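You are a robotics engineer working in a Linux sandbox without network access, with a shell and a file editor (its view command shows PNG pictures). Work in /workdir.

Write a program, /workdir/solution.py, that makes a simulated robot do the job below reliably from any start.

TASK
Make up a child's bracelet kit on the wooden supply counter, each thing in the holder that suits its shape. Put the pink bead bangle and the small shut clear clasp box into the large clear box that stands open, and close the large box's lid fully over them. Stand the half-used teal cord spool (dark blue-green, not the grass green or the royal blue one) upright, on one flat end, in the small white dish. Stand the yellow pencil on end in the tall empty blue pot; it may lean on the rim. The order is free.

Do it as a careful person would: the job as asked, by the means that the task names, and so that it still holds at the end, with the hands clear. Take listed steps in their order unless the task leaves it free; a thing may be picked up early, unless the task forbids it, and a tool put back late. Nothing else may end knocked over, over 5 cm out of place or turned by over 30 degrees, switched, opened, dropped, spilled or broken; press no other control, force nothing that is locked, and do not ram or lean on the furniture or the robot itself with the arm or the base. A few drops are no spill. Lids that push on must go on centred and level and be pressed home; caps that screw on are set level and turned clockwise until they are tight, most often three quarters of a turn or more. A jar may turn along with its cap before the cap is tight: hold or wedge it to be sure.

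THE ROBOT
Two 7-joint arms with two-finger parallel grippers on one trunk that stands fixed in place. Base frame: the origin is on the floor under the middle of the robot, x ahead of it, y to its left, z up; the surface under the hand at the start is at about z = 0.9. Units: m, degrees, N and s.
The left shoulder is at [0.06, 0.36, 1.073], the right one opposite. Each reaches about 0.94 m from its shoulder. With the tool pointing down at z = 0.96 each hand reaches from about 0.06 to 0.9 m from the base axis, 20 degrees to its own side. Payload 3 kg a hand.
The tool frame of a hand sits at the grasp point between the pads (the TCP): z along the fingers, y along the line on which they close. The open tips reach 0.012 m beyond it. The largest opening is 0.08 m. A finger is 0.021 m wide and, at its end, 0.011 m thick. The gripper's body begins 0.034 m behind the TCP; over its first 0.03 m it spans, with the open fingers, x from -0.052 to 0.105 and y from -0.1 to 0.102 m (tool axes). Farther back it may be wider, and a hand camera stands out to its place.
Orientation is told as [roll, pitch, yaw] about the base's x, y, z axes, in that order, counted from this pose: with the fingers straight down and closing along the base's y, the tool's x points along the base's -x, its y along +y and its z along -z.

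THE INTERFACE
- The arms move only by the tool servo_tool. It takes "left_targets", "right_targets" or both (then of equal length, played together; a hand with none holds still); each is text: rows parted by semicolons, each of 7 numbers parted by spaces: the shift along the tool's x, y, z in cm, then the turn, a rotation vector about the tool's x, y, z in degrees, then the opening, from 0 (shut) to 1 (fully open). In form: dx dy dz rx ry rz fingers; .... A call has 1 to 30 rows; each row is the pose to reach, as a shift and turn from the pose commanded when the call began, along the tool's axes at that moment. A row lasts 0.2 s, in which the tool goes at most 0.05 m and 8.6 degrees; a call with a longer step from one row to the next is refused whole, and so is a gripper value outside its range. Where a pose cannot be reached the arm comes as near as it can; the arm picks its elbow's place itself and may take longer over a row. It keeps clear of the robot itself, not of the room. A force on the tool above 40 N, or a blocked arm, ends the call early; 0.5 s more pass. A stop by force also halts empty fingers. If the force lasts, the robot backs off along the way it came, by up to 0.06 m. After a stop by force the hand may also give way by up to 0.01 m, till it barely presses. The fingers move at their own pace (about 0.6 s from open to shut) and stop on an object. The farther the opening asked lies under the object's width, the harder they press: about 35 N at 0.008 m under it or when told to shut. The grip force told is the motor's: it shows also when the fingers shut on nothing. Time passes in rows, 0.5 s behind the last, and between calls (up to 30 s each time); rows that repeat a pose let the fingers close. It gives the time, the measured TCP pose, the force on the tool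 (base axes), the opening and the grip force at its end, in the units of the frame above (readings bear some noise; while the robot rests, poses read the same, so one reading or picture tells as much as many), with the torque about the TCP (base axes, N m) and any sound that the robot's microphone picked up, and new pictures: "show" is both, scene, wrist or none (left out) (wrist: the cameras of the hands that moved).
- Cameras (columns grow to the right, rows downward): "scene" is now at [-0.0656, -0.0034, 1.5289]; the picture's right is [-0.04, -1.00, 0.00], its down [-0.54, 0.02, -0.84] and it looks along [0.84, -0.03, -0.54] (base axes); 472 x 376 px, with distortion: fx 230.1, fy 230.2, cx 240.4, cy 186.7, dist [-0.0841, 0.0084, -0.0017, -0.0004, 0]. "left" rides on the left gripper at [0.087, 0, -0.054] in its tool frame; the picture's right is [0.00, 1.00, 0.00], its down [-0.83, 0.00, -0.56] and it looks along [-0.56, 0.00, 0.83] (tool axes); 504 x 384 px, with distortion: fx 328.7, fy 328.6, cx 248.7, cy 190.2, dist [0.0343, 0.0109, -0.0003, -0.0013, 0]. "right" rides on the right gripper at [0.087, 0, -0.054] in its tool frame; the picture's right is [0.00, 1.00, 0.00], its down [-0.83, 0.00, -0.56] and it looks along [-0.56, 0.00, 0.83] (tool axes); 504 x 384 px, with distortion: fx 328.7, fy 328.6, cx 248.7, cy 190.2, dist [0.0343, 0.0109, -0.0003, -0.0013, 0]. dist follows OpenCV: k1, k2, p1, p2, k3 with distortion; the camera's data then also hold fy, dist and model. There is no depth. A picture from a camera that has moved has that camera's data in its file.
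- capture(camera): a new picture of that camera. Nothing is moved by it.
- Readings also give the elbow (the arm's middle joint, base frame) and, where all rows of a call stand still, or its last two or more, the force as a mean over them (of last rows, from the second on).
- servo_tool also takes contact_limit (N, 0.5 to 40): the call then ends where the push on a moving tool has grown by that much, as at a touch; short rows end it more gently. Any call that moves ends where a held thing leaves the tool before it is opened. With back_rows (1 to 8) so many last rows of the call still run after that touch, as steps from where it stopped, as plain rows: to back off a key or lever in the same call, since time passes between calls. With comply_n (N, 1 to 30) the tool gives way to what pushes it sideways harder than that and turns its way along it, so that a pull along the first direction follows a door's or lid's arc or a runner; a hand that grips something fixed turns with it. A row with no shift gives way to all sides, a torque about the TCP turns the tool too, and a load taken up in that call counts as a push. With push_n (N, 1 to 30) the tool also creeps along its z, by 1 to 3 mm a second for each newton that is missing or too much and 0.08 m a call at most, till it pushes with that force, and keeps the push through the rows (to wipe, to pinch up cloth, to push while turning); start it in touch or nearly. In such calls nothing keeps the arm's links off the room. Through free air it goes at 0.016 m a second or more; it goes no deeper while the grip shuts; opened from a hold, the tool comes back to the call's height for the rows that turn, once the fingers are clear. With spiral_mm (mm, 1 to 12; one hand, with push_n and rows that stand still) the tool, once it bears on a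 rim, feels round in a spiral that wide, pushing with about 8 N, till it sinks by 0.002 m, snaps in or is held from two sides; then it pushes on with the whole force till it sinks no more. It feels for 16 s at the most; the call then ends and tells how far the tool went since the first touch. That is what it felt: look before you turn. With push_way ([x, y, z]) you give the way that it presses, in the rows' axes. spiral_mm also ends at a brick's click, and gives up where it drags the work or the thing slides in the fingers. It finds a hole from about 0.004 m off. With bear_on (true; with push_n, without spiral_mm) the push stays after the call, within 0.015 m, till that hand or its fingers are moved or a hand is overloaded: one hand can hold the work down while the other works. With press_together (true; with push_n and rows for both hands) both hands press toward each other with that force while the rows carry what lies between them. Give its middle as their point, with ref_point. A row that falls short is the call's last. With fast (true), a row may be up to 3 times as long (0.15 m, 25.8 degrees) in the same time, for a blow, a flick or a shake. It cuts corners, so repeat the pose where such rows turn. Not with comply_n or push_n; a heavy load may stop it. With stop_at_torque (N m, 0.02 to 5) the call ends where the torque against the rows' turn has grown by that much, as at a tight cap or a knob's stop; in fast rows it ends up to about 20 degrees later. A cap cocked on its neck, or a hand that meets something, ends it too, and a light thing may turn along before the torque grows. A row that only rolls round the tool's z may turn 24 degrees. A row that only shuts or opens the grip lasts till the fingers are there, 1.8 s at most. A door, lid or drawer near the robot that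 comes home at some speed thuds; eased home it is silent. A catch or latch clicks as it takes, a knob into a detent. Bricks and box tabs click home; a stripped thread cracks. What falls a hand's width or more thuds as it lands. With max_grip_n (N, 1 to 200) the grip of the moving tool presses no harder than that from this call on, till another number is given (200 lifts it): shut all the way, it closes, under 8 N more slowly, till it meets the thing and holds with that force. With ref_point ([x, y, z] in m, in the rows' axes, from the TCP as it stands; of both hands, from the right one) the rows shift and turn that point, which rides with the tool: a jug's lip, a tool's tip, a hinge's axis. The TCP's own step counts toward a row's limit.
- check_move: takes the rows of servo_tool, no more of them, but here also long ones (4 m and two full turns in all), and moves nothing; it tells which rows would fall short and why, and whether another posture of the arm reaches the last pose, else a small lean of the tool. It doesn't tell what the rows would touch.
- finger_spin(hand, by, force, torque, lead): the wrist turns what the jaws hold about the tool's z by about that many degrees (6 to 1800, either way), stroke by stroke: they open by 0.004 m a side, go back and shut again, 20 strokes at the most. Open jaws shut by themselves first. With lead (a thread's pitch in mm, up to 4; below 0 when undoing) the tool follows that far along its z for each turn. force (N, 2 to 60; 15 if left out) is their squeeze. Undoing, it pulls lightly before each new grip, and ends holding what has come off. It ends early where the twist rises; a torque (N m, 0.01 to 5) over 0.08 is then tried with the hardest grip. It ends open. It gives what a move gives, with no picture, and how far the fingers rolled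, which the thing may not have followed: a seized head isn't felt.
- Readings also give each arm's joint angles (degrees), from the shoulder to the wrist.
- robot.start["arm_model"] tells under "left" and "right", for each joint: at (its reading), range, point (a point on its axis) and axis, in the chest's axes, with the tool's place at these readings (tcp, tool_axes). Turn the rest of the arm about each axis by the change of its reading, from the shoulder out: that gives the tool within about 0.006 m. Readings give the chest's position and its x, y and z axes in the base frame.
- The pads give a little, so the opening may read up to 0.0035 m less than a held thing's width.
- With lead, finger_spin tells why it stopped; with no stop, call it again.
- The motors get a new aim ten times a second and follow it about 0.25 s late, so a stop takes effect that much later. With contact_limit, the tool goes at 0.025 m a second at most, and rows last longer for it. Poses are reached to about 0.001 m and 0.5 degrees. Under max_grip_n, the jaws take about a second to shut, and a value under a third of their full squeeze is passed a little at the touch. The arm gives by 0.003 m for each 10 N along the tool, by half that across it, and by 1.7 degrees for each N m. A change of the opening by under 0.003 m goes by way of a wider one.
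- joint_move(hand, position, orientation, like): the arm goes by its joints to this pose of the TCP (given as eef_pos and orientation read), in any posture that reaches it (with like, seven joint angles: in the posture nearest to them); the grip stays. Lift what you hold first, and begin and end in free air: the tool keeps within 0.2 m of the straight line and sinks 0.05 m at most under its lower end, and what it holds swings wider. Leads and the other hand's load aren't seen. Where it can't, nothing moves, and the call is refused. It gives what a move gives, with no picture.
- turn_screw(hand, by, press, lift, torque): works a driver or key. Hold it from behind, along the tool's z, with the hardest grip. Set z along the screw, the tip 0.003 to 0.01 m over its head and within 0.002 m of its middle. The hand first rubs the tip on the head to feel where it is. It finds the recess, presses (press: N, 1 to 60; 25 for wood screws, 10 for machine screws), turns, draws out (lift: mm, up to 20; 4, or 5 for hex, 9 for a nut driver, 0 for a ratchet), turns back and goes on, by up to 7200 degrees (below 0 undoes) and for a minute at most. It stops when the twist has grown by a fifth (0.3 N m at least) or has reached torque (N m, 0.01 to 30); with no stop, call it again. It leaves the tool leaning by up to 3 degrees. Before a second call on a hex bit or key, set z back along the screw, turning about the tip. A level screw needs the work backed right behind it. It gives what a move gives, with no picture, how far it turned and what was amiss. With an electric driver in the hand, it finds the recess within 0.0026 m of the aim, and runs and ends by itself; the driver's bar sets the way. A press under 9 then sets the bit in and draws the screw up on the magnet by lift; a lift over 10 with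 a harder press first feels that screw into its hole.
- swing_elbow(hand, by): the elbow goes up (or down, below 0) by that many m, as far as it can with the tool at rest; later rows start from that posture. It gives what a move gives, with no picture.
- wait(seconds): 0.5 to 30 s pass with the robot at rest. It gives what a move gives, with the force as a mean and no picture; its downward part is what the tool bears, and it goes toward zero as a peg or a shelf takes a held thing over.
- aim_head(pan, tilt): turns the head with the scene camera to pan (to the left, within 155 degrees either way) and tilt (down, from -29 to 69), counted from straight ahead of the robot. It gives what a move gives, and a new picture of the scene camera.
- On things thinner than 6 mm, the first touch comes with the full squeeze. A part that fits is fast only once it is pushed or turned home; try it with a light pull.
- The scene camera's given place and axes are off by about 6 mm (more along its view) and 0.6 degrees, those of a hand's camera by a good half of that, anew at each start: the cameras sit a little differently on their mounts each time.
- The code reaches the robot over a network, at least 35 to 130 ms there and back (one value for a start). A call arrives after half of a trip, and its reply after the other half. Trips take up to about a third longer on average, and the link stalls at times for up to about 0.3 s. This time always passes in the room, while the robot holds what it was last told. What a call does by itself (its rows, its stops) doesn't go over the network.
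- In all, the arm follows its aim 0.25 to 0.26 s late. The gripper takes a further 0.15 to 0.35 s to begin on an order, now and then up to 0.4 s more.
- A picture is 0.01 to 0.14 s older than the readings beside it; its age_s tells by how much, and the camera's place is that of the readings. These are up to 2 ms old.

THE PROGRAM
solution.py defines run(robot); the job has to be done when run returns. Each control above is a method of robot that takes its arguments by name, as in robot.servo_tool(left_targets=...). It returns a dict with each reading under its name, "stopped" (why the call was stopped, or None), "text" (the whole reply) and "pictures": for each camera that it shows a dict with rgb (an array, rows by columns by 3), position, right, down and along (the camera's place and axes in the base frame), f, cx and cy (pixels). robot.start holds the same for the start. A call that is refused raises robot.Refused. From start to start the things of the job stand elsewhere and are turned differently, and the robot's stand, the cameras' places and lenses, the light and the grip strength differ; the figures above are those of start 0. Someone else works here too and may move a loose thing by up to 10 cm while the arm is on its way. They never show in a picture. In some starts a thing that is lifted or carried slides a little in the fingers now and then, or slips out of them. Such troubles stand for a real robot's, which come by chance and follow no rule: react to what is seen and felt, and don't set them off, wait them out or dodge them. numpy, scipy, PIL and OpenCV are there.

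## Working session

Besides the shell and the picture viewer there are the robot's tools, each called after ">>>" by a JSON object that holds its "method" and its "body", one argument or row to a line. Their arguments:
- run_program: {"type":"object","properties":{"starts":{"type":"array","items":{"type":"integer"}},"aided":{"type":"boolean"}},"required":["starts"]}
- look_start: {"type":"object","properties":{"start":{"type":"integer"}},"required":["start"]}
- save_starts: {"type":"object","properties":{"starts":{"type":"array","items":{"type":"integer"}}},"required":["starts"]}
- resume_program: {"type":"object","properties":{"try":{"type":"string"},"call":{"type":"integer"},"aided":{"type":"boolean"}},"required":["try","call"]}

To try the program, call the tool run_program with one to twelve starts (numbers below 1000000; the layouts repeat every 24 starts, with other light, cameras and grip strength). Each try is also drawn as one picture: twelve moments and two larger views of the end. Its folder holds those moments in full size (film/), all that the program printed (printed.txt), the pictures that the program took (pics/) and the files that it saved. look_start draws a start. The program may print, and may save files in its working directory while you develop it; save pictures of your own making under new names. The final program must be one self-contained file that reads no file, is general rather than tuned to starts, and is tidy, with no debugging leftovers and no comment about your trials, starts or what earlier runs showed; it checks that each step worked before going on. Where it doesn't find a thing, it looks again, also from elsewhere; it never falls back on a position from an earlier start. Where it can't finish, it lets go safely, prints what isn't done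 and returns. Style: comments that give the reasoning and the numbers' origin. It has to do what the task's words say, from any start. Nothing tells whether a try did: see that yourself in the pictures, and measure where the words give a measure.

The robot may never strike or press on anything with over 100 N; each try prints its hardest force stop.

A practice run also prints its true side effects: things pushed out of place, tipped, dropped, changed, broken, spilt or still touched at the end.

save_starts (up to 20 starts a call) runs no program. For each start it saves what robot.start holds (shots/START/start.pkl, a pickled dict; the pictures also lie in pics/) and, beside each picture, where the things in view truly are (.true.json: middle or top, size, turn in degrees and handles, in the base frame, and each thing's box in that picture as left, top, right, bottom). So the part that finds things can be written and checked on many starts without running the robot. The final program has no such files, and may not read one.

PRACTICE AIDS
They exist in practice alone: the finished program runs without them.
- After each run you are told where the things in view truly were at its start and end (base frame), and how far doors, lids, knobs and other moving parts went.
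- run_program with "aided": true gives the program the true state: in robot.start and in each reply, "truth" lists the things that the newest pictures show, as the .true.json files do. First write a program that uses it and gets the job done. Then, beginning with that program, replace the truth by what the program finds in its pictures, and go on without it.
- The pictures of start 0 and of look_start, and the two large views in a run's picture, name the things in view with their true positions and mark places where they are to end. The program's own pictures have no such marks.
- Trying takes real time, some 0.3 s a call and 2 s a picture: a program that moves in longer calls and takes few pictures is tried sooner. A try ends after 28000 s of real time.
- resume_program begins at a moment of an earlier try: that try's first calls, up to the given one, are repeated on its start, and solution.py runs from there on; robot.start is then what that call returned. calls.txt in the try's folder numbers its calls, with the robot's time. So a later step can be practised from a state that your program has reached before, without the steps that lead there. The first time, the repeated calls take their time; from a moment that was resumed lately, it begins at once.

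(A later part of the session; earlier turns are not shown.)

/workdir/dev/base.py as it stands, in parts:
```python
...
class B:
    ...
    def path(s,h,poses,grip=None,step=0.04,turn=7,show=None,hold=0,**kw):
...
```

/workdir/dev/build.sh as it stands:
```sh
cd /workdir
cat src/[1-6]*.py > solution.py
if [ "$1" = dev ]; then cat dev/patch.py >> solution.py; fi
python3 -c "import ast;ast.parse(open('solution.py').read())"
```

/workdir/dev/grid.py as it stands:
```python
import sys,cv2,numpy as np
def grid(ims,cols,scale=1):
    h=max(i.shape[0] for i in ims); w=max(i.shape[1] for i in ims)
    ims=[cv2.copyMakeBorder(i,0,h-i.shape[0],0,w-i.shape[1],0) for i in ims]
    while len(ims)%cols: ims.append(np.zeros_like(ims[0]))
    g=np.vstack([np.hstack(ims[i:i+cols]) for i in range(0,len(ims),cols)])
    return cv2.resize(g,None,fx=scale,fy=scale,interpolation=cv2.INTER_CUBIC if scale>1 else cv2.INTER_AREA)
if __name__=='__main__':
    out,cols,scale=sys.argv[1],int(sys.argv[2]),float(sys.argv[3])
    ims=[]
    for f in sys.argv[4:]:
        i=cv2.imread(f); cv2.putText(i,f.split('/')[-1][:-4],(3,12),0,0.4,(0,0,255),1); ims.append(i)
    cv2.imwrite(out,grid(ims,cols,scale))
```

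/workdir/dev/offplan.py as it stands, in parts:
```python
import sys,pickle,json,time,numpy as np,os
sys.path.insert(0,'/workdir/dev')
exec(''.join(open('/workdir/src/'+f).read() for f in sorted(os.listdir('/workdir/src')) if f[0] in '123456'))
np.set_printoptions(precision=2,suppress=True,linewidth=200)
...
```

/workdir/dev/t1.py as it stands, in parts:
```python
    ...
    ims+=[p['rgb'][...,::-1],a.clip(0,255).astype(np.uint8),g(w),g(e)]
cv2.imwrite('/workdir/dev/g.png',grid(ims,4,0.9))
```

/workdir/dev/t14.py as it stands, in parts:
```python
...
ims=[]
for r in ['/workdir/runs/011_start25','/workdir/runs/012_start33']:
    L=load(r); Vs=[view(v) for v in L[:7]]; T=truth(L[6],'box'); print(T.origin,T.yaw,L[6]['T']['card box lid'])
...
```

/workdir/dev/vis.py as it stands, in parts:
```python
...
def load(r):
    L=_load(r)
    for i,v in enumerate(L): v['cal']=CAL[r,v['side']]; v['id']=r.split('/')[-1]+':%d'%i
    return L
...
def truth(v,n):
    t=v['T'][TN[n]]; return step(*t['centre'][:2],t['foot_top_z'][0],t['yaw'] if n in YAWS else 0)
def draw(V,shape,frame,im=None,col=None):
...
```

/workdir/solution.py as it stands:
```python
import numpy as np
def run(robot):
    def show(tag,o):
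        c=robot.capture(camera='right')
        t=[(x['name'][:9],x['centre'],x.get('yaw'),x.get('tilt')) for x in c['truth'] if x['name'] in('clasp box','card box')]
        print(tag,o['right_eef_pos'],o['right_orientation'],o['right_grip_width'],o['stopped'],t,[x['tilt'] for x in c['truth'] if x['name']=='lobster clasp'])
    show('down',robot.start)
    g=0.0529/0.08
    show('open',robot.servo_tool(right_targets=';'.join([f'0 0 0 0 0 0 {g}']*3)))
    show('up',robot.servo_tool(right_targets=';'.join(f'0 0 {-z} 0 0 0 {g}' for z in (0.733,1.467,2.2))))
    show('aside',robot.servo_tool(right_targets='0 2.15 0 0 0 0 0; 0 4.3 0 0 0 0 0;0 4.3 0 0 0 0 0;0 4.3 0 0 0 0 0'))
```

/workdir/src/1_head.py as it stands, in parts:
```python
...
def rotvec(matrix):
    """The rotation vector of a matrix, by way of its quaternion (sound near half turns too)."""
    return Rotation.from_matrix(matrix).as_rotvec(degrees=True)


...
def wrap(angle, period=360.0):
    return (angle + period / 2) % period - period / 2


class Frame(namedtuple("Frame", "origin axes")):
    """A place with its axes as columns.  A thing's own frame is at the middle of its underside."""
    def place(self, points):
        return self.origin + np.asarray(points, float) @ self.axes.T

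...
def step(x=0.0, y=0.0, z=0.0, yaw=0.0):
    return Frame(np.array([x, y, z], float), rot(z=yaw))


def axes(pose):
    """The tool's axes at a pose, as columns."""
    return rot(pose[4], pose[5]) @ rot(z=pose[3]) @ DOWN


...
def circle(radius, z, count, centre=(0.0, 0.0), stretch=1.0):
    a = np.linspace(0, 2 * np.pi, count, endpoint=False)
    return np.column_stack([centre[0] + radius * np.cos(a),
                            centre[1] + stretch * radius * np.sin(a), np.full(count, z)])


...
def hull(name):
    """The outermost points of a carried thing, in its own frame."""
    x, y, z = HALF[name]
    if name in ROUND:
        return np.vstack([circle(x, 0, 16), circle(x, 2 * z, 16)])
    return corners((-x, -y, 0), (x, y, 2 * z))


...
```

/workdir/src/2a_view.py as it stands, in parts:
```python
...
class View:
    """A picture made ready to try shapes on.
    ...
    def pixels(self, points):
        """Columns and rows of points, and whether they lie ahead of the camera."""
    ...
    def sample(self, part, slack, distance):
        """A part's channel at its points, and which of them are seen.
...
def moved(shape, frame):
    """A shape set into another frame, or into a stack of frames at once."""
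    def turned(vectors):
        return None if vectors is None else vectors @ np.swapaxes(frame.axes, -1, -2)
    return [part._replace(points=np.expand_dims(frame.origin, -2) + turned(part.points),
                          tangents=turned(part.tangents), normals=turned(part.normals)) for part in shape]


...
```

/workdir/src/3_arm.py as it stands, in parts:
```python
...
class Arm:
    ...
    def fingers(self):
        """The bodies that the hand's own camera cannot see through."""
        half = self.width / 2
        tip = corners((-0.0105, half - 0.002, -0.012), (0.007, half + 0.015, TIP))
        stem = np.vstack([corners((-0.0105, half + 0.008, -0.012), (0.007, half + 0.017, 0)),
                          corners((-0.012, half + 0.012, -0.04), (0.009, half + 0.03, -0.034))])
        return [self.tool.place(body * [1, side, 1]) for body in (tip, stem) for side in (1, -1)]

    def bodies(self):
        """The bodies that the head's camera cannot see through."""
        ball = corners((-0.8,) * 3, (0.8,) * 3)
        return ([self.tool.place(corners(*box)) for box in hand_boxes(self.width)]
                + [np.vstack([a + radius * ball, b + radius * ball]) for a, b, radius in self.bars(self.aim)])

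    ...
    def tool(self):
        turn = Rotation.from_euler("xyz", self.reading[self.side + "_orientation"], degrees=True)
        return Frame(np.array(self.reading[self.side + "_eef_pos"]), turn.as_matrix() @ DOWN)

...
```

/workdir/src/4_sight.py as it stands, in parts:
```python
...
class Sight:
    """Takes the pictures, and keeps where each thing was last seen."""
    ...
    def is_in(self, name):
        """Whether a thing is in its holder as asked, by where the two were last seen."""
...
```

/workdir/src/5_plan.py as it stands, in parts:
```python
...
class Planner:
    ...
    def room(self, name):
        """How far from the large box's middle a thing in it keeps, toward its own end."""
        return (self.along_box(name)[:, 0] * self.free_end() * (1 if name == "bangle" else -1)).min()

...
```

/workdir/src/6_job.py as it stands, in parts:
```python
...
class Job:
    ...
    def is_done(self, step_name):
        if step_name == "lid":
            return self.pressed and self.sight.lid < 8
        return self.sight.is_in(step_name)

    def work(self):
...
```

```bash
cd /workdir && cat > dev/patch.py <<'E'


# ======== DEV ONLY: logging; the program itself never reads the truth ========
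import pickle, time, traceback
np.set_printoptions(precision=3, suppress=True, linewidth=200)
TN={'box':'card box','clasp':'clasp box','bangle':'bead bangle','spool':'half-used cord spool','dish':'sorting dish','pencil':'pencil','pot':'spare tool pot'}
class D: T={}; now=[]; n=0; t=0; calls=0; lob=0; depth=0
def log(*a): print('%3d %3.0f'%(D.calls,D.t),' '*D.depth,*a,file=open('log.txt','a'))
class Spy:
    def __init__(s,r): s.r=r; s.start=r.start; s.Refused=r.Refused; s.upd(r.start)
    def upd(s,o):
        D.t=o.get('t',D.t)
        if o.get('truth'):
            D.now=[t['name'] for t in o['truth']]
            for t in o['truth']:
                old=D.T.get(t['name'])
                if old and t['name'] not in('lobster clasp','cord spool','bead') and 'size' in t and np.linalg.norm(np.subtract(old['centre'],t['centre']))>0.004 and not any(a.hold and TN[a.hold.name]==t['name'] for a in D.job.arms): log('~~',t['name'],old['centre'],t['centre'],t['yaw'],t['tilt'])
                D.T[t['name']]=t
            lob=[t['tilt'] for t in o['truth'] if t['name']=='lobster clasp']
            if lob and max(lob)>25 and not D.lob: D.lob=1; log('LOBSTER',lob)
    def __getattr__(s,k):
        def f(**kw):
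            D.calls+=1
            try: o=getattr(s.r,k)(**kw)
            except s.r.Refused as e: log('REFUSED',k,e); raise
            s.upd(o)
            if k=='servo_tool':
                if o['stopped'] and 'contact_limit' not in kw: log('STOP',o['stopped'][:150])
                if 'out of reach' in o['text']: log('OUT OF REACH')
            if k=='check_move' and 'every row is in reach' not in o['text']: log('check_move:',o['text'][:160].replace('\n',' '))
            for l in o['text'].split('\n'):
                if 'sound' in l or 'hear' in l: log('SOUND',l[:120])
            if k=='capture':
                c=kw['camera']; D.n+=1
                pickle.dump(dict(pic=o['pictures'][c],side=c,T=dict(D.T),now=D.now,at={n:tuple(f) for n,f in D.job.at.items()},lid=D.job.sight.lid,mounts=D.job.sight.mounts,head_shift=D.job.sight.head_shift,
                    arms={a.side:dict(aim=a.aim,tool=tuple(a.tool),width=a.width,hold=a.hold and (a.hold.name,tuple(a.hold.frame),a.hold.width),hidden=a.bodies() if c=='scene' else a.fingers()) for a in D.job.arms}),open('v%02d.pkl'%D.n,'wb'))
            return o
        return f
def err(name,f):
    t=D.T.get(TN.get(name))
    if not t: return '%s yaw %.0f'%(f.origin,f.yaw)
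    h=HALF[name][2] if name in HALF else 0
    e=(f.place([0,0,h])-t['centre'])[:2]*1000; a=wrap(f.yaw-t['yaw'],180) if name in YAWS else 0
    return '%serr %.0f %.0f °%.0f tilt %.0f/%d'%('!! ' if np.hypot(*e)>10 or (abs(a)>6 and name!='pencil') else '',*e,a,f.tilt,t['tilt'])
def spy(cls,name,before=None,after=None):
    f=getattr(cls,name)
    def g(s,*a,**k):
        t=time.process_time()
        if before: log(name,before(s,*a,**k))
        D.depth+=1
        try: r=f(s,*a,**k)
        finally: D.depth-=1
        if after:
            x=after(s,r,*a,**k); dt=time.process_time()-t
            if x is not None: log(name,'->',x,'cpu %.0f'%dt if dt>6 else '')
        return r
    setattr(cls,name,g)
_plain=is_plain
def is_plain(found,least=0.8):
    D.fit='%.2f(%.2f)'%found[1:]; D.fits=getattr(D,'fits',[])+[D.fit]; return _plain(found,least)
def fits():
    x=' '.join(getattr(D,'fits',[])); D.fits=[]; return x
spy(Sight,'track',after=lambda s,r,v,n:'v%d %s %s %s %s'%(D.n,n,r,fits(),err(n,s.at[n]) if r else 'LOST'))
spy(Sight,'find',after=lambda s,r,v,n,a:'v%d %s %s %s %s'%(D.n,n,r,fits(),err(n,s.at[n]) if r else 'LOST'))
spy(Sight,'chart',after=lambda s,r,v:'lid %s head %s %s '%(s.lid,s.head_shift*1000,fits())+' '.join('%s %s'%(n,s.at[n].origin[:2]) for n in LANDMARKS))
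spy(Sight,'read_lid',after=lambda s,r,v:'v%d %s %s %s true %s'%(D.n,r,s.lid,fits(),D.T.get('card box lid',{}).get('now')))
def held(s,r,arm,*a):
    o=D.hold.frame; n=arm.hold.frame
    return 'v%d %s slide %s turn %s %s'%(D.n,fits(),(1000*(n.place(HALF[arm.hold.name][2]*UP)-o.place(HALF[arm.hold.name][2]*UP))).round(),rotvec(n.axes@o.axes.T).round(),err(arm.hold.name,arm.tool@n))
spy(Sight,'read_hold',after=held)
def took(s,r,arm,grip,pose):
    D.hold=arm.hold; return '%s w %.4f'%(r,arm.width)
spy(Job,'take',after=took)
spy(Job,'choose',after=lambda s,p,n:'%s NOPLAN'%n if not p else '%s %s %s %s'%(n,p.arm.side,'ASIDE'*p.aside,p.pose))
spy(Job,'land',before=lambda s,arm,above,pose,aside:'%s %s'%(pose,'ASIDE'*aside),after=lambda s,r,*a:r)
spy(Job,'seek',before=lambda s,n,a:n)
spy(Job,'survey',before=lambda s:'')
spy(Job,'let_go',before=lambda s,a:'!!')
spy(Job,'swing_lid',before=lambda s,a:a,after=lambda s,r,a:'pressed %s lid %s'%(s.pressed,s.sight.lid))
spy(Job,'make_room',after=lambda s,r:'room %.3f'%s.planner.room('clasp') if s.sight.is_in('clasp') else 'clasp not in')
spy(Job,'first',after=lambda s,r,c:'NONE' if not r[0] else None)
spy(Job,'travel',after=lambda s,r,a,p,*k:None if r else '%s FAILED %s'%(a.side,p))
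spy(Job,'still_holds',after=lambda s,r,a:None if r else 'SLIP at %s'%a.aim)
spy(Arm,'feel',after=lambda s,r,p,*k:'%s left %.1f mm'%(r,1000*np.linalg.norm(s.aim[:3]-p[:3])))
spy(Job,'bring',after=lambda s,r,n:None if s.is_done(n) else '!! %s NOT DONE'%n)
def run(robot):
    D.job=Job(Spy(robot)); t=time.process_time()
    try: D.job.work()
    except Exception: log(traceback.format_exc()); raise
    log('END cpu %.0f'%(time.process_time()-t))
E
sh dev/build.sh dev && wc -l solution.py
```

```text
1730 solution.py
```

>>> {"method": "run_program", "body": {
  "starts": [48,61],
  "aided": true
}}

```text
start 48: the program ran to its end; ended at 320 s after 164 calls; force stops 0; side effects: none; picture: runs/014_start48/film.png
truly, at the start (base frame, m): bead bangle middle [0.449, -0.299, 0.904], turned 1.0 degrees; card box middle [0.612, -0.178, 0.918], turned -171.0 degrees; clasp box middle [0.49, -0.419, 0.904], turned -37.0 degrees; card box lid middle [0.623, -0.246, 0.991], turned to 100.1 degrees (shut 0.0, open 170.0); half-used cord spool middle [0.613, 0.183, 0.923], turned 7.0 degrees; sorting dish middle [0.768, -0.035, 0.916], turned -143.0 degrees; pencil middle [0.507, 0.142, 0.904], turned 77.0 degrees; spare tool pot middle [0.61, 0.291, 0.955], turned -81.0 degrees; spray bottle trigger middle [0.814, -0.304, 1.125], turned to -0.0 degrees (shut 0.0, open 20.0); clasp box lid middle [0.489, -0.419, 0.912], turned to -0.0 degrees (shut 0.0, open 170.0); lobster clasp middle [0.516, -0.424, 0.903], turned -50.0 degrees; lobster clasp middle [0.508, -0.433, 0.903], turned 135.0 degrees; lobster clasp middle [0.502, -0.443, 0.903], turned -28.0 degrees; spray bottle middle [0.82, -0.34, 1.035], turned -80.0 degrees; bead jar lid middle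 [0.8, 0.21, 0.994], turned -90.0 degrees
truly, at the end (base frame, m): bead bangle middle [0.579, -0.165, 0.906], turned -63.0 degrees; card box middle [0.612, -0.178, 0.918], turned -171.0 degrees; clasp box middle [0.657, -0.162, 0.906], turned -80.0 degrees; card box lid middle [0.612, -0.178, 0.939], turned to -0.0 degrees (shut 0.0, open 170.0); half-used cord spool middle [0.767, -0.041, 0.927], turned 7.0 degrees; sorting dish middle [0.767, -0.037, 0.916], turned -143.0 degrees; pencil middle [0.564, 0.291, 0.987], turned 3.0 degrees; spare tool pot middle [0.61, 0.291, 0.955], turned -81.0 degrees; microfibre cloth middle [0.557, -0.582, 0.903]
truly, parts that move: card box lid turns from 0 (shut) to 170 (open) degrees: 100.1 at the start, -0 to 100.2 on the way, -0 at the end; spray bottle trigger turns from 0 (shut) to 20 (open) degrees: -0 at the start, -0 to -0 on the way, -0 at the end; clasp box lid turns from 0 (shut) to 170 (open) degrees: -0 at the start, -0 to -0 on the way, -0 at the end; top supply unit drawer slides from 0 (shut) to 475 (open) mm: 0 at the start, 0 to 0 on the way, 0 at the end; second supply unit drawer slides from 0 (shut) to 475 (open) mm: 0 at the start, 0 to 0 on the way, 0 at the end
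The kit is made up.

start 61: the program ran to its end; ended at 247 s after 130 calls; force stops 0; side effects: none; picture: runs/014_start61/film.png
truly, at the start (base frame, m): bead bangle middle [0.51, -0.146, 0.904], turned 75.0 degrees; card box middle [0.738, -0.177, 0.918], turned -84.0 degrees; clasp box middle [0.571, -0.33, 0.904], turned -46.0 degrees; card box lid middle [0.806, -0.17, 0.991], turned to 100.1 degrees (shut 0.0, open 170.0); half-used cord spool middle [0.669, 0.102, 0.923], turned 169.0 degrees; sorting dish middle [0.528, 0.136, 0.916], turned -151.0 degrees; pencil middle [0.523, 0.298, 0.904], turned -101.0 degrees; spare tool pot middle [0.698, 0.252, 0.955], turned -68.0 degrees; clasp box lid middle [0.57, -0.33, 0.912], turned to -0.0 degrees (shut 0.0, open 170.0); lobster clasp middle [0.596, -0.339, 0.903], turned -59.0 degrees; lobster clasp middle [0.587, -0.347, 0.903], turned 126.0 degrees; lobster clasp middle [0.58, -0.355, 0.903], turned -38.0 degrees; bead jar lid middle [0.85, 0.21, 0.994], turned -90.0 degrees
truly, at the end (base frame, m): bead bangle middle [0.729, -0.21, 0.906], turned 113.0 degrees; card box middle [0.737, -0.177, 0.918], turned -84.0 degrees; clasp box middle [0.726, -0.132, 0.906], turned 6.0 degrees; card box lid middle [0.738, -0.177, 0.939], turned to -0.0 degrees (shut 0.0, open 170.0); half-used cord spool middle [0.525, 0.131, 0.927], turned 176.0 degrees; sorting dish middle [0.528, 0.136, 0.916], turned -151.0 degrees; pencil middle [0.731, 0.284, 0.988], turned -133.0 degrees; spare tool pot middle [0.698, 0.252, 0.955], turned -68.0 degrees
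truly, parts that move: card box lid turns from 0 (shut) to 170 (open) degrees: 100.1 at the start, -0 to 100.2 on the way, -0 at the end; clasp box lid turns from 0 (shut) to 170 (open) degrees: -0 at the start, -0 to -0 on the way, -0 at the end; spray bottle trigger turns from 0 (shut) to 20 (open) degrees: -0 at the start, -0 to -0 on the way, -0 at the end; top supply unit drawer slides from 0 (shut) to 475 (open) mm: 0 at the start, 0 to 0 on the way, 0 at the end; second supply unit drawer slides from 0 (shut) to 475 (open) mm: 0 at the start, 0 to 0 on the way, 0 at the end; dial turns from 0 (shut) to 355 (open) degrees: 0 at the start, 0 to 0 on the way, 0 at the end
Not done: the pencil does not stand in the pot.
```

```bash
cd /workdir; wc -l src/*; cat runs/014_start48/log.txt; echo; cat runs/014_start61/log.txt
```

```text
  166 src/1_head.py
  234 src/2a_view.py
   95 src/2b_shapes.py
  220 src/3_arm.py
  181 src/4_sight.py
  392 src/5_plan.py
  352 src/6_job.py
 1640 total
  1   1  survey 
 19  26    find -> v8 box True 0.99(1.01) err -1 -4 °0 tilt 0/0 
 19  26    find -> v8 dish True 1.00(1.02) err -2 -3 °0 tilt 0/0 
 19  26    find -> v8 pot True 1.07(0.98) err 3 -1 °0 tilt 0/0 
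 19  26    find -> v8 clasp True 1.18(1.00) err 1 -2 °-0 tilt 0/0 
 19  26    find -> v8 bangle True 1.12(1.00) err 1 -2 °0 tilt 0/0 
 19  26    find -> v8 spool True 1.10(1.00) err 1 -2 °0 tilt 0/0 
 19  26    find -> v8 pencil True 1.08(1.01) err 1 -3 °0 tilt 0/0 
 19  26   chart -> lid 98 head [-0.709 -6.459  0.   ] 1.06(0.95) jar [0.797 0.212] bottle [ 0.822 -0.336] lamp [ 0.896 -0.714] cpu 22
 20  26   choose -> clasp right  [  0.491  -0.421   0.913 -37.149   0.      0.   ] cpu 9
 22  59   track -> v9 clasp True 1.27(0.97) err 0 -0 °1 tilt 0/0 
 24  61   track -> v10 clasp True 1.26(0.97) err -0 0 °1 tilt 0/0 
 26  65    feel -> True left 5.4 mm 
 29  71   take -> True w 0.0450 
 33  78   read_hold -> v11 1.26(0.95) slide [-0.  2.  5.] turn [-0.  3. -0.] err 2 -1 °1 tilt 3/3 
 33  78   track -> v11 box True 1.20(0.61) err 0 -1 °1 tilt 0/0 
 35  80   land [  0.617  -0.167   0.92  -80.593  -3.326  -0.257] 
 37  85    feel -> True left 3.5 mm 
 41  89    track -> v12 box True 1.18(0.62) err 1 -1 °1 tilt 0/0 
 41  89    track -> v12 clasp True 1.24(0.97) err 1 -1 °0 tilt 0/0 
 41  89   land -> True 
 45  98    track -> v13 box True 1.15(0.61) err 0 -1 °1 tilt 0/0 
 45  98    track -> v13 clasp True 1.24(0.97) err 0 -1 °0 tilt 0/0 
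 46 102    feel -> False left 0.5 mm 
 47 106     ~~ clasp box [0.617, -0.17, 0.906] [0.657, -0.163, 0.906] -80.0 0
 47 106    feel -> False left 0.4 mm 
 50 109    track -> v14 box True 1.16(0.68) err 0 -1 °1 tilt 0/0 
 50 109    track -> v14 clasp True 1.27(0.97) err 1 -1 °-0 tilt 0/0 
 50 109   make_room -> room 0.025 
 52 118   choose -> bangle left  [  0.457  -0.273   0.913 -15.      0.      0.   ] 
 55 124   track -> v15 bangle True 1.09(0.97) err 2 0 °0 tilt 0/0 
 57 126   track -> v16 bangle True 1.12(0.97) err 2 -0 °0 tilt 0/0 
 59 130    feel -> True left 5.2 mm 
 61 134    ~~ bead bangle [0.449, -0.299, 0.904] [0.453, -0.298, 0.904] 5.0 0
 62 135   take -> True w 0.0096 
 65 140   read_hold -> v17 1.10(0.95) slide [-9. -0.  8.] turn [ 3. -7. -2.] err -1 -8 °0 tilt 8/0 
 65 140   track -> v17 box True 1.14(0.66) err -1 -1 °0 tilt 0/0 
 67 142   land [  0.604  -0.164   0.925 -82.884   7.591  -2.322] 
 69 147    feel -> False left 0.4 mm 
 73 152    track -> v18 box True 1.20(0.65) err -1 -1 °1 tilt 0/0 
 73 152    track -> v18 bangle True 1.05(0.97) err 0 -1 °0 tilt 0/0 
 73 152   land -> True 
 73 152  swing_lid 10
 77 161   track -> v19 box True 0.97(0.93) err 0 -3 °1 tilt 0/0 
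 78 164   feel -> False left 0.8 mm 
 80 174   SOUND heard: thud
 81 178   feel -> True left 12.2 mm 
 87 182   read_lid -> v20 True 0 1.39(0.97) 1.39(0.97) true -0.0 
 87 182  swing_lid -> pressed True lid 0 
 88 182   choose -> spool right  [ 0.614  0.181  0.944 90.    22.    -0.   ] 
 91 190   track -> v21 spool True 1.17(0.93) err -0 -2 °0 tilt 0/0 
 92 192   ~~ bead tub [0.825, 0.325, 0.92] [0.93, 0.325, 0.92] -90.0 0
 93 192   ~~ bead tub [0.93, 0.325, 0.92] [0.825, 0.325, 0.92] -90.0 0
 93 192   ~~ bead tub [0.825, 0.325, 0.92] [0.93, 0.325, 0.92] -90.0 0
 93 192   track -> v22 spool True 1.08(0.94) err -0 -2 °0 tilt 0/0 
 94 193   ~~ bead tub [0.93, 0.325, 0.92] [0.825, 0.325, 0.92] -90.0 0
 94 193   ~~ bead tub [0.825, 0.325, 0.92] [0.93, 0.325, 0.92] -90.0 0
 95 195     ~~ bead tub [0.93, 0.325, 0.92] [0.825, 0.325, 0.92] -90.0 0
 95 195     ~~ bead tub [0.825, 0.325, 0.92] [0.93, 0.325, 0.92] -90.0 0
 95 195    feel -> False left 0.8 mm 
 96 198    ~~ bead tub [0.93, 0.325, 0.92] [0.825, 0.325, 0.92] -90.0 0
 96 198    ~~ bead tub [0.825, 0.325, 0.92] [0.93, 0.325, 0.92] -90.0 0
 97 199    ~~ bead tub [0.93, 0.325, 0.92] [0.825, 0.325, 0.92] -90.0 0
 97 199    ~~ bead tub [0.825, 0.325, 0.92] [0.93, 0.325, 0.92] -90.0 0
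 97 199   take -> True w 0.0482 
 98 199    ~~ bead tub [0.93, 0.325, 0.92] [0.825, 0.325, 0.92] -90.0 0
 98 199    ~~ bead tub [0.825, 0.325, 0.92] [0.93, 0.325, 0.92] -90.0 0
100 202   read_hold -> v23 1.09(0.94) slide [-10.  -2.   3.] turn [2. 7. 3.] err 3 9 °0 tilt 7/1 
100 202   track -> v23 dish True 1.05(0.85) err 0 -1 °0 tilt 0/0 
102 204   land [ 0.766 -0.049  0.946 87.772 29.27  -0.479] 
104 209    feel -> True left 8.0 mm 
108 214    track -> v24 dish True 0.94(0.86) err 0 -2 °0 tilt 0/0 
108 214    track -> v24 spool True 0.88(0.93) err -0 -1 °0 tilt 0/0 
108 214   land -> True 
110 221   choose -> pencil left  [   0.494    0.081    0.916 -102.91    23.393   -5.362] 
112 226   ~~ bead tub [0.93, 0.325, 0.92] [0.825, 0.325, 0.92] -90.0 0
112 226   track -> v25 pencil True 1.08(0.79) err -1 -3 °-0 tilt 0/0 
113 227   ~~ pencil [0.507, 0.142, 0.904] [0.56, 0.149, 0.904] 75.0 54
114 227    find -> v26 pencil False 0.29(0.66) 1.08(0.78) 1.08(0.78) 0.98(0.72) 0.88(0.79) 1.00(0.32) 1.08(0.79) LOST 
114 227   track -> v26 pencil False  LOST 
116 230    find -> v27 pencil False 0.20(0.78) 1.08(0.78) 1.08(0.78) 0.77(0.80) 0.94(0.62) 1.00(0.32) 1.08(0.80) LOST 
116 230   track -> v27 pencil False  LOST 
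116 230   seek pencil
121 234     find -> v28 pencil True 0.14(0.97) 1.09(0.97) err -2 -4 °0 tilt 0/54 
121 234    track -> v28 pencil True  err -2 -4 °0 tilt 0/54 
123 242    check_move: right hand would fall short: row 7, 8, 9, 10 (row 7: the arm would meet the other arm; short by 0.039 m and 4.0 degrees; another posture of the arm reaches the 
124 242   choose -> pencil left  [   0.543    0.087    0.916 -104.93    23.19    -6.183] cpu 7
126 250   track -> v29 pencil True 1.08(0.79) err -2 -3 °-0 tilt 0/54 
128 251   track -> v30 pencil True 1.08(0.79) err -2 -3 °0 tilt 0/54 
130 255    feel -> True left 5.3 mm 
133 260   take -> True w 0.0070 
136 270   ~~ bead tub [0.825, 0.325, 0.92] [0.93, 0.325, 0.92] -90.0 0
137 270   ~~ bead tub [0.93, 0.325, 0.92] [0.825, 0.325, 0.92] -90.0 0
137 270   ~~ bead tub [0.825, 0.325, 0.92] [0.93, 0.325, 0.92] -90.0 0
137 270   track -> v31 pot True 1.06(0.95) err 0 -1 °0 tilt 0/0 
138 270    ~~ bead tub [0.93, 0.325, 0.92] [0.825, 0.325, 0.92] -90.0 0
138 270    ~~ bead tub [0.825, 0.325, 0.92] [0.93, 0.325, 0.92] -90.0 0
139 271   ~~ bead tub [0.93, 0.325, 0.92] [0.825, 0.325, 0.92] -90.0 0
139 271   ~~ bead tub [0.825, 0.325, 0.92] [0.93, 0.325, 0.92] -90.0 0
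139 271   land [  0.554   0.302   1.047 -87.125 -66.158 -17.158] 
140 277     ~~ bead tub [0.93, 0.325, 0.92] [0.825, 0.325, 0.92] -90.0 0
140 277     ~~ bead tub [0.825, 0.325, 0.92] [0.93, 0.325, 0.92] -90.0 0
140 277    feel -> False left 0.7 mm 
141 281     ~~ bead tub [0.93, 0.325, 0.92] [0.825, 0.325, 0.92] -90.0 0
141 281     ~~ bead tub [0.825, 0.325, 0.92] [0.93, 0.325, 0.92] -90.0 0
141 281    feel -> True left 8.3 mm 
142 281    ~~ bead tub [0.93, 0.325, 0.92] [0.825, 0.325, 0.92] -90.0 0
142 281    ~~ bead tub [0.825, 0.325, 0.92] [0.93, 0.325, 0.92] -90.0 0
142 281    track -> v32 pot True 1.07(0.93) err 3 3 °0 tilt 0/0 
143 282    ~~ bead tub [0.93, 0.325, 0.92] [0.825, 0.325, 0.92] -90.0 0
143 282    ~~ bead tub [0.825, 0.325, 0.92] [0.93, 0.325, 0.92] -90.0 0
144 284    ~~ bead tub [0.93, 0.325, 0.92] [0.825, 0.325, 0.92] -90.0 0
144 284    ~~ bead tub [0.825, 0.325, 0.92] [0.93, 0.325, 0.92] -90.0 0
145 286    ~~ bead tub [0.93, 0.325, 0.92] [0.825, 0.325, 0.92] -90.0 0
145 286    ~~ bead tub [0.825, 0.325, 0.92] [0.93, 0.325, 0.92] -90.0 0
145 286   land -> True 
145 286   seek pencil
146 286     ~~ bead tub [0.93, 0.325, 0.92] [0.825, 0.325, 0.92] -90.0 0
146 286     ~~ bead tub [0.825, 0.325, 0.92] [0.93, 0.325, 0.92] -90.0 0
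147 289    ~~ bead tub [0.93, 0.325, 0.92] [0.825, 0.325, 0.92] -90.0 0
147 289    ~~ bead tub [0.825, 0.325, 0.92] [0.93, 0.325, 0.92] -90.0 0
148 289    ~~ bead tub [0.93, 0.325, 0.92] [0.825, 0.325, 0.92] -90.0 0
148 289    ~~ bead tub [0.825, 0.325, 0.92] [0.93, 0.325, 0.92] -90.0 0
148 289     find -> v33 pencil True 0.17(0.97) 0.91(0.95) !! err -19 -119 °68 tilt 0/77 
148 289    track -> v33 pencil True  !! err -19 -119 °68 tilt 0/77 
150 300    check_move: right hand would fall short: row 7, 8, 9, 10 (row 7: the arm would meet the other arm; short by 0.053 m and 7.0 degrees; another posture of the arm reaches the 
151 300   choose -> pencil right  [ 0.525  0.116  0.915 70.538 11.314 -3.998] cpu 8
152 305    ~~ bead tub [0.93, 0.325, 0.92] [0.825, 0.325, 0.92] -90.0 0
153 305    find -> v34 pencil False 0.14(0.97) 1.04(0.44) 0.98(0.43) 1.01(0.41) 1.01(0.40) 0.86(0.47) 1.01(0.40) 1.00(0.32) 0.00(0.00) LOST 
153 305   track -> v34 pencil False  LOST 
155 307    find -> v35 pencil False 0.14(0.97) 1.04(0.44) 0.85(0.52) 1.01(0.41) 1.01(0.40) 1.01(0.40) 0.99(0.38) 1.00(0.32) 0.00(0.00) LOST 
155 307   track -> v35 pencil False  LOST 
155 307   seek pencil
160 311     find -> v36 pencil False 0.14(0.97) 0.89(0.46) 0.88(0.46) 1.01(0.40) 0.00(0.00) 0.00(0.00) 0.00(0.00) 1.05(0.45) 1.01(0.43) LOST 
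160 311    track -> v36 pencil False  LOST 
163 315     find -> v37 pencil True 0.14(0.97) 0.43(0.97) 1.01(0.40) 1.01(0.40) 0.39(0.97) 0.00(0.00) 0.00(0.00) 1.09(0.97) !! err 12 -19 °82 tilt 62/77 
163 315    track -> v37 pencil True  !! err 12 -19 °82 tilt 62/77 
164 320  END cpu 89

  1   1  survey 
 19  26    find -> v8 box True 1.05(1.01) err -0 -3 °-0 tilt 0/0 
 19  26    find -> v8 dish True 1.07(1.00) err 2 -3 °0 tilt 0/0 
 19  26    find -> v8 pot True 1.08(1.00) err 4 -3 °0 tilt 0/0 
 19  26    find -> v8 clasp True 1.17(1.01) err 0 -1 °-0 tilt 0/0 
 19  26    find -> v8 bangle True 1.10(1.01) err 3 -2 °0 tilt 0/0 
 19  26    find -> v8 spool True 1.13(1.01) err 2 -2 °0 tilt 0/0 
 19  26    find -> v8 pencil True 1.09(1.01) err 4 -1 °1 tilt 0/0 
 19  26   chart -> lid 100 head [-14.59  -14.483   0.   ] 1.07(0.95) jar [0.853 0.207] bottle [ 0.876 -0.337] lamp [ 0.951 -0.713] cpu 22
 20  26   choose -> clasp right  [  0.571  -0.331   0.913 -46.341   0.      0.   ] cpu 8
 22  60   track -> v9 clasp True 1.27(0.97) err -1 0 °-0 tilt 0/0 
 24  62   track -> v10 clasp True 1.27(0.97) err -0 0 °-0 tilt 0/0 
 26  66    feel -> True left 5.6 mm 
 29  72   take -> True w 0.0448 
 32  76   read_hold -> v11 1.27(0.94) slide [1. 1. 0.] turn [ 1.  0. -0.] err -1 1 °-0 tilt 1/1 
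 32  76   track -> v11 box True 1.20(0.61) err 0 -0 °-0 tilt 0/0 
 34  78   land [ 0.729 -0.171  0.915  5.372  0.626 -0.12 ] 
 36  83    feel -> True left 4.4 mm 
 40  88    track -> v12 box True 1.17(0.62) err 1 -0 °-0 tilt 0/0 
 40  88    track -> v12 clasp True 1.24(0.97) err 0 1 °-0 tilt 0/0 
 40  88   land -> True 
 44  96    track -> v13 box True 1.17(0.61) err 0 -1 °-1 tilt 0/0 
 44  96    track -> v13 clasp True 1.25(0.97) err -0 -0 °-1 tilt 0/0 
 45 100    feel -> False left 0.5 mm 
 46 104     ~~ clasp box [0.729, -0.17, 0.906] [0.726, -0.132, 0.906] 6.0 0
 46 104    feel -> False left 0.2 mm 
 49 106    track -> v14 box True 1.19(0.68) err -0 -1 °-0 tilt 0/0 
 49 106    track -> v14 clasp True 1.27(0.97) err 0 -0 °-0 tilt 0/0 
 49 106   make_room -> room 0.024 
 50 106   choose -> bangle right  [  0.527  -0.123   0.913 -30.      0.      0.   ] 
 52 111   track -> v15 bangle True 1.09(0.97) err 1 1 °0 tilt 0/0 
 54 113   track -> v16 bangle True 1.08(0.97) err 1 2 °0 tilt 0/0 
 56 117    feel -> True left 5.1 mm 
 58 121    ~~ bead bangle [0.51, -0.146, 0.904] [0.511, -0.141, 0.904] 75.0 0
 59 122   take -> True w 0.0092 
 62 126   read_hold -> v17 1.10(0.95) slide [-2.  1.  3.] turn [3. 1. 2.] err 3 -1 °0 tilt 3/0 
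 62 126   track -> v17 box True 1.17(0.67) err -0 -0 °-0 tilt 0/0 
 64 129   land [ 0.725 -0.185  0.919  7.61   2.896 -0.961] 
 66 133    feel -> False left 1.1 mm 
 70 138    track -> v18 box True 1.20(0.67) err 0 -1 °-0 tilt 0/0 
 70 138    track -> v18 bangle True 1.05(0.97) err 3 1 °0 tilt 0/0 
 70 138   land -> True 
 70 138  swing_lid 10
 73 143   track -> v19 box True 0.99(0.67) err 2 1 °-0 tilt 0/0 
 74 147   feel -> False left 0.3 mm 
 76 157   SOUND heard: thud
 77 160   feel -> True left 13.8 mm 
 83 164   read_lid -> v20 True 0 1.43(0.97) 1.43(0.97) true -0.0 
 83 164  swing_lid -> pressed True lid 0 
 85 170   choose -> spool left  [ 0.671  0.1    0.944 45.     0.     0.   ] 
 87 174   track -> v21 spool True 1.16(0.91) err 1 -0 °0 tilt 0/0 
 89 176   track -> v22 spool True 1.13(0.92) err -0 -1 °0 tilt 0/0 
 91 179    feel -> False left 0.6 mm 
 93 184   take -> True w 0.0475 
 96 187   read_hold -> v23 1.13(0.88) slide [-6.  0.  2.] turn [ 0. -6.  4.] err 3 4 °0 tilt 6/0 
 96 187   track -> v23 dish True 1.13(0.84) err 1 -0 °0 tilt 0/0 
 98 189   land [ 0.527  0.133  0.95  51.584 -4.762  4.377] 
100 194    feel -> True left 4.0 mm 
104 199    track -> v24 dish True 1.08(0.86) err 1 -1 °0 tilt 0/0 
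104 199    track -> v24 spool True 1.12(0.82) err 1 0 °0 tilt 0/0 
104 199   land -> True 
105 199   choose -> pencil left  [  0.537   0.356   0.916  80.267 -23.655   4.057] 
107 204   track -> v25 pencil True 1.03(0.79) err 3 2 °2 tilt 0/0 
108 206   ~~ bead tub [0.875, 0.325, 0.92] [0.98, 0.325, 0.92] -90.0 0
109 206   ~~ bead tub [0.98, 0.325, 0.92] [0.875, 0.325, 0.92] -90.0 0
109 206   ~~ bead tub [0.875, 0.325, 0.92] [0.98, 0.325, 0.92] -90.0 0
109 206   track -> v26 pencil True 1.04(0.79) err 2 3 °0 tilt 0/0 
110 207   ~~ bead tub [0.98, 0.325, 0.92] [0.875, 0.325, 0.92] -90.0 0
110 207   ~~ bead tub [0.875, 0.325, 0.92] [0.98, 0.325, 0.92] -90.0 0
111 210     ~~ bead tub [0.98, 0.325, 0.92] [0.875, 0.325, 0.92] -90.0 0
111 210    feel -> True left 5.6 mm 
114 215    ~~ bead tub [0.875, 0.325, 0.92] [0.98, 0.325, 0.92] -90.0 0
114 215   take -> True w 0.0066 
115 215    ~~ bead tub [0.98, 0.325, 0.92] [0.875, 0.325, 0.92] -90.0 0
115 215    ~~ bead tub [0.875, 0.325, 0.92] [0.98, 0.325, 0.92] -90.0 0
116 220   ~~ bead tub [0.98, 0.325, 0.92] [0.875, 0.325, 0.92] -90.0 0
116 220   ~~ bead tub [0.875, 0.325, 0.92] [0.98, 0.325, 0.92] -90.0 0
117 224   ~~ bead tub [0.98, 0.325, 0.92] [0.875, 0.325, 0.92] -90.0 0
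117 224   ~~ bead tub [0.875, 0.325, 0.92] [0.98, 0.325, 0.92] -90.0 0
118 224   ~~ bead tub [0.98, 0.325, 0.92] [0.875, 0.325, 0.92] -90.0 0
118 224   ~~ bead tub [0.875, 0.325, 0.92] [0.98, 0.325, 0.92] -90.0 0
118 224   track -> v27 pot True 1.07(0.95) err -1 -1 °0 tilt 0/0 
119 224    ~~ bead tub [0.98, 0.325, 0.92] [0.875, 0.325, 0.92] -90.0 0
119 224    ~~ bead tub [0.875, 0.325, 0.92] [0.98, 0.325, 0.92] -90.0 0
120 225   ~~ bead tub [0.98, 0.325, 0.92] [0.875, 0.325, 0.92] -90.0 0
120 225   ~~ bead tub [0.875, 0.325, 0.92] [0.98, 0.325, 0.92] -90.0 0
120 225   land [  0.728   0.3     1.047 -47.875 -58.913 -34.648] 
121 230     ~~ bead tub [0.98, 0.325, 0.92] [0.875, 0.325, 0.92] -90.0 0
121 230     ~~ bead tub [0.875, 0.325, 0.92] [0.98, 0.325, 0.92] -90.0 0
121 230    feel -> False left 0.3 mm 
122 235     ~~ bead tub [0.98, 0.325, 0.92] [0.875, 0.325, 0.92] -90.0 0
122 235     ~~ bead tub [0.875, 0.325, 0.92] [0.98, 0.325, 0.92] -90.0 0
122 235    feel -> True left 8.0 mm 
123 235    ~~ bead tub [0.98, 0.325, 0.92] [0.875, 0.325, 0.92] -90.0 0
123 235    ~~ bead tub [0.875, 0.325, 0.92] [0.98, 0.325, 0.92] -90.0 0
123 235    track -> v28 pot True 1.05(0.94) err -2 -1 °0 tilt 0/0 
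124 236    ~~ bead tub [0.98, 0.325, 0.92] [0.875, 0.325, 0.92] -90.0 0
124 236    ~~ bead tub [0.875, 0.325, 0.92] [0.98, 0.325, 0.92] -90.0 0
125 238    ~~ bead tub [0.98, 0.325, 0.92] [0.875, 0.325, 0.92] -90.0 0
125 238    ~~ bead tub [0.875, 0.325, 0.92] [0.98, 0.325, 0.92] -90.0 0
126 240    ~~ bead tub [0.98, 0.325, 0.92] [0.875, 0.325, 0.92] -90.0 0
126 240    ~~ bead tub [0.875, 0.325, 0.92] [0.98, 0.325, 0.92] -90.0 0
126 240   land -> True 
126 240   seek pencil
127 240     ~~ bead tub [0.98, 0.325, 0.92] [0.875, 0.325, 0.92] -90.0 0
127 240     ~~ bead tub [0.875, 0.325, 0.92] [0.98, 0.325, 0.92] -90.0 0
128 243    ~~ bead tub [0.98, 0.325, 0.92] [0.875, 0.325, 0.92] -90.0 0
128 243    ~~ bead tub [0.875, 0.325, 0.92] [0.98, 0.325, 0.92] -90.0 0
129 243    ~~ bead tub [0.98, 0.325, 0.92] [0.875, 0.325, 0.92] -90.0 0
129 243    ~~ bead tub [0.875, 0.325, 0.92] [0.98, 0.325, 0.92] -90.0 0
129 243     find -> v29 pencil True 0.17(0.97) 0.92(0.97) !! err 89 -112 °-90 tilt 0/93 
129 243    track -> v29 pencil True  !! err 89 -112 °-90 tilt 0/93 
129 243   choose -> pencil NOPLAN 
129 243  bring -> !! pencil NOT DONE 
129 243   choose -> pencil NOPLAN 
129 243  bring -> !! pencil NOT DONE 
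130 247  END cpu 60
```

```bash
cd /workdir && sed -i "s/t\['name'\] not in('lobster clasp','cord spool','bead')/t['name'] not in('lobster clasp','cord spool','bead','bead tub')/" dev/patch.py && cat > dev/nv.py <<'E'
import sys,time,os,pickle,glob; sys.path.insert(0,'/workdir/dev')
from grid import grid
exec(''.join(open('/workdir/src/'+f).read() for f in sorted(os.listdir('/workdir/src')) if f[0] in '123456'))
np.set_printoptions(precision=3,suppress=True,linewidth=200)
TN={'box':'card box','clasp':'clasp box','bangle':'bead bangle','spool':'half-used cord spool','dish':'sorting dish','pencil':'pencil','pot':'spare tool pot'}
def get(run,n):
    r=glob.glob('/workdir/runs/*%s'%run)[-1] if not run.startswith('/') else run
    v=pickle.load(open(r+'/v%02d.pkl'%n,'rb')); v['at']={k:Frame(*f) for k,f in v['at'].items()}; v['id']='%s:%d'%(r.split('start')[-1],n)
    for a in v['arms'].values():
        a['tool']=Frame(*a['tool']); a['hold']=a['hold'] and Hold(a['hold'][0],Frame(*a['hold'][1]),a['hold'][2])
    v['arm']=v['arms'].get(v['side']); return v
def every(pat):
    for r in sorted(glob.glob('/workdir/runs/'+pat)):
        for f in sorted(glob.glob(r+'/v*.pkl')): yield get(r,int(f.split('/v')[-1][:-4]))
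def view(v,load=True):
    if v['side']=='scene': return View(v['pic'],[b for a in v['arms'].values() for b in a['hidden']],v['head_shift'])
    a=v['arm']; H=list(a['hidden'])
    if load and a['hold'] and a['hold'].name in('clasp','spool'): H.append((a['tool']@a['hold'].frame).place(hull(a['hold'].name)))
    m=v['mounts'][v['side']]
    return View(v['pic'],H,a['tool'].axes@np.median(m,0) if m else 0)
def truth(v,n):
    t=v['T'][TN[n]]; return step(*t['centre'][:2],t['foot_top_z'][0],t['yaw'] if n in YAWS else 0)
def sight(v):
    s=Sight(None,[]); s.at=dict(v['at']); s.lid=v['lid']; return s
def draw(V,shape=(),frame=None,im=None,col=None,text=None):
    if im is None:
        im=np.ascontiguousarray(V.camera['rgb'][...,::-1]).copy(); im[~V.open]=im[~V.open]*.7
    for k,p in enumerate(moved(shape,frame)):
        c,r,a=V.pixels(p.points); a=V.sample(p,0,1)[1]>0
        for x,y in zip(c[a],r[a]): cv2.circle(im,(int(x+.5),int(y+.5)),1,col or [(0,0,255),(0,160,0),(255,0,0),(0,0,0),(255,0,255),(0,200,200)][k%6],-1)
    if text: cv2.putText(im,text,(3,14),0,.5,(0,0,255),1)
    return im
def parts(Vs,shape,frame,slack=0):
    out=[]
    for p in moved(shape,frame):
        val,seen=sum(V.sample(p,slack,np.linalg.norm(V.eye-frame.origin)) for V in Vs)
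        out.append(val.sum()/seen.sum() if seen.sum()>2 else np.nan)
    return np.array(out)
def save(ims,cols,scale=1): cv2.imwrite('/workdir/dev/g.png',grid(ims,cols,scale))
if __name__=='__main__':
    ims=[]
    for n in eval(sys.argv[2]):
        try: v=get(sys.argv[1],n)
        except FileNotFoundError: break
        ims.append(draw(view(v),text=v['id']))
    save(ims,int(sys.argv[3]) if len(sys.argv)>3 else 3,float(sys.argv[4]) if len(sys.argv)>4 else 1)
E
cat > dev/u1.py <<'E'
from nv import *
ims=[]
for r,n in (('start48',17),('start48',23),('start61',23)):
    v=get(r,n); V=view(v,False); a=v['arm']; h=a['hold']
    shape=moved([p for p in SHAPES[h.name] if p.channel!='wood'],h.frame)
    f=fit([V],shape,a['tool'],[.012,.002,.012,4,25,4]); g=fit([V],shape,a['tool'],[.002,.002,.002,2,2,2])
    print(f.match,g.match,parts([V],shape,f.frame),parts([V],shape,g.frame))
    ims.append(draw(V,shape,f.frame,draw(V,shape,a['tool'],col=(0,160,0)),col=(0,0,255)))
for r,n in (('start48',31),('start48',32),('start48',33),('start61',27),('start61',28),('start61',29)):
    v=get(r,n); V=view(v); a=v['arms']['left']
    ims.append(draw(V,SHAPES['pencil'][:1],a['tool']@a['hold'].frame) if a['hold'] else draw(V))
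save(ims,3,1.25)
E
python3 dev/u1.py
```

```text
1.0999438 1.097033 [0.857 1.   ] [0.852 1.   ]
1.0866879 1.067727 [0.956 0.862 0.906 0.824 0.661] [0.867 1.    0.745 0.78  0.864]
1.1252081 1.085491 [1.    1.    0.932 0.644 0.802] [1.    1.    0.981 0.672 0.427]
```

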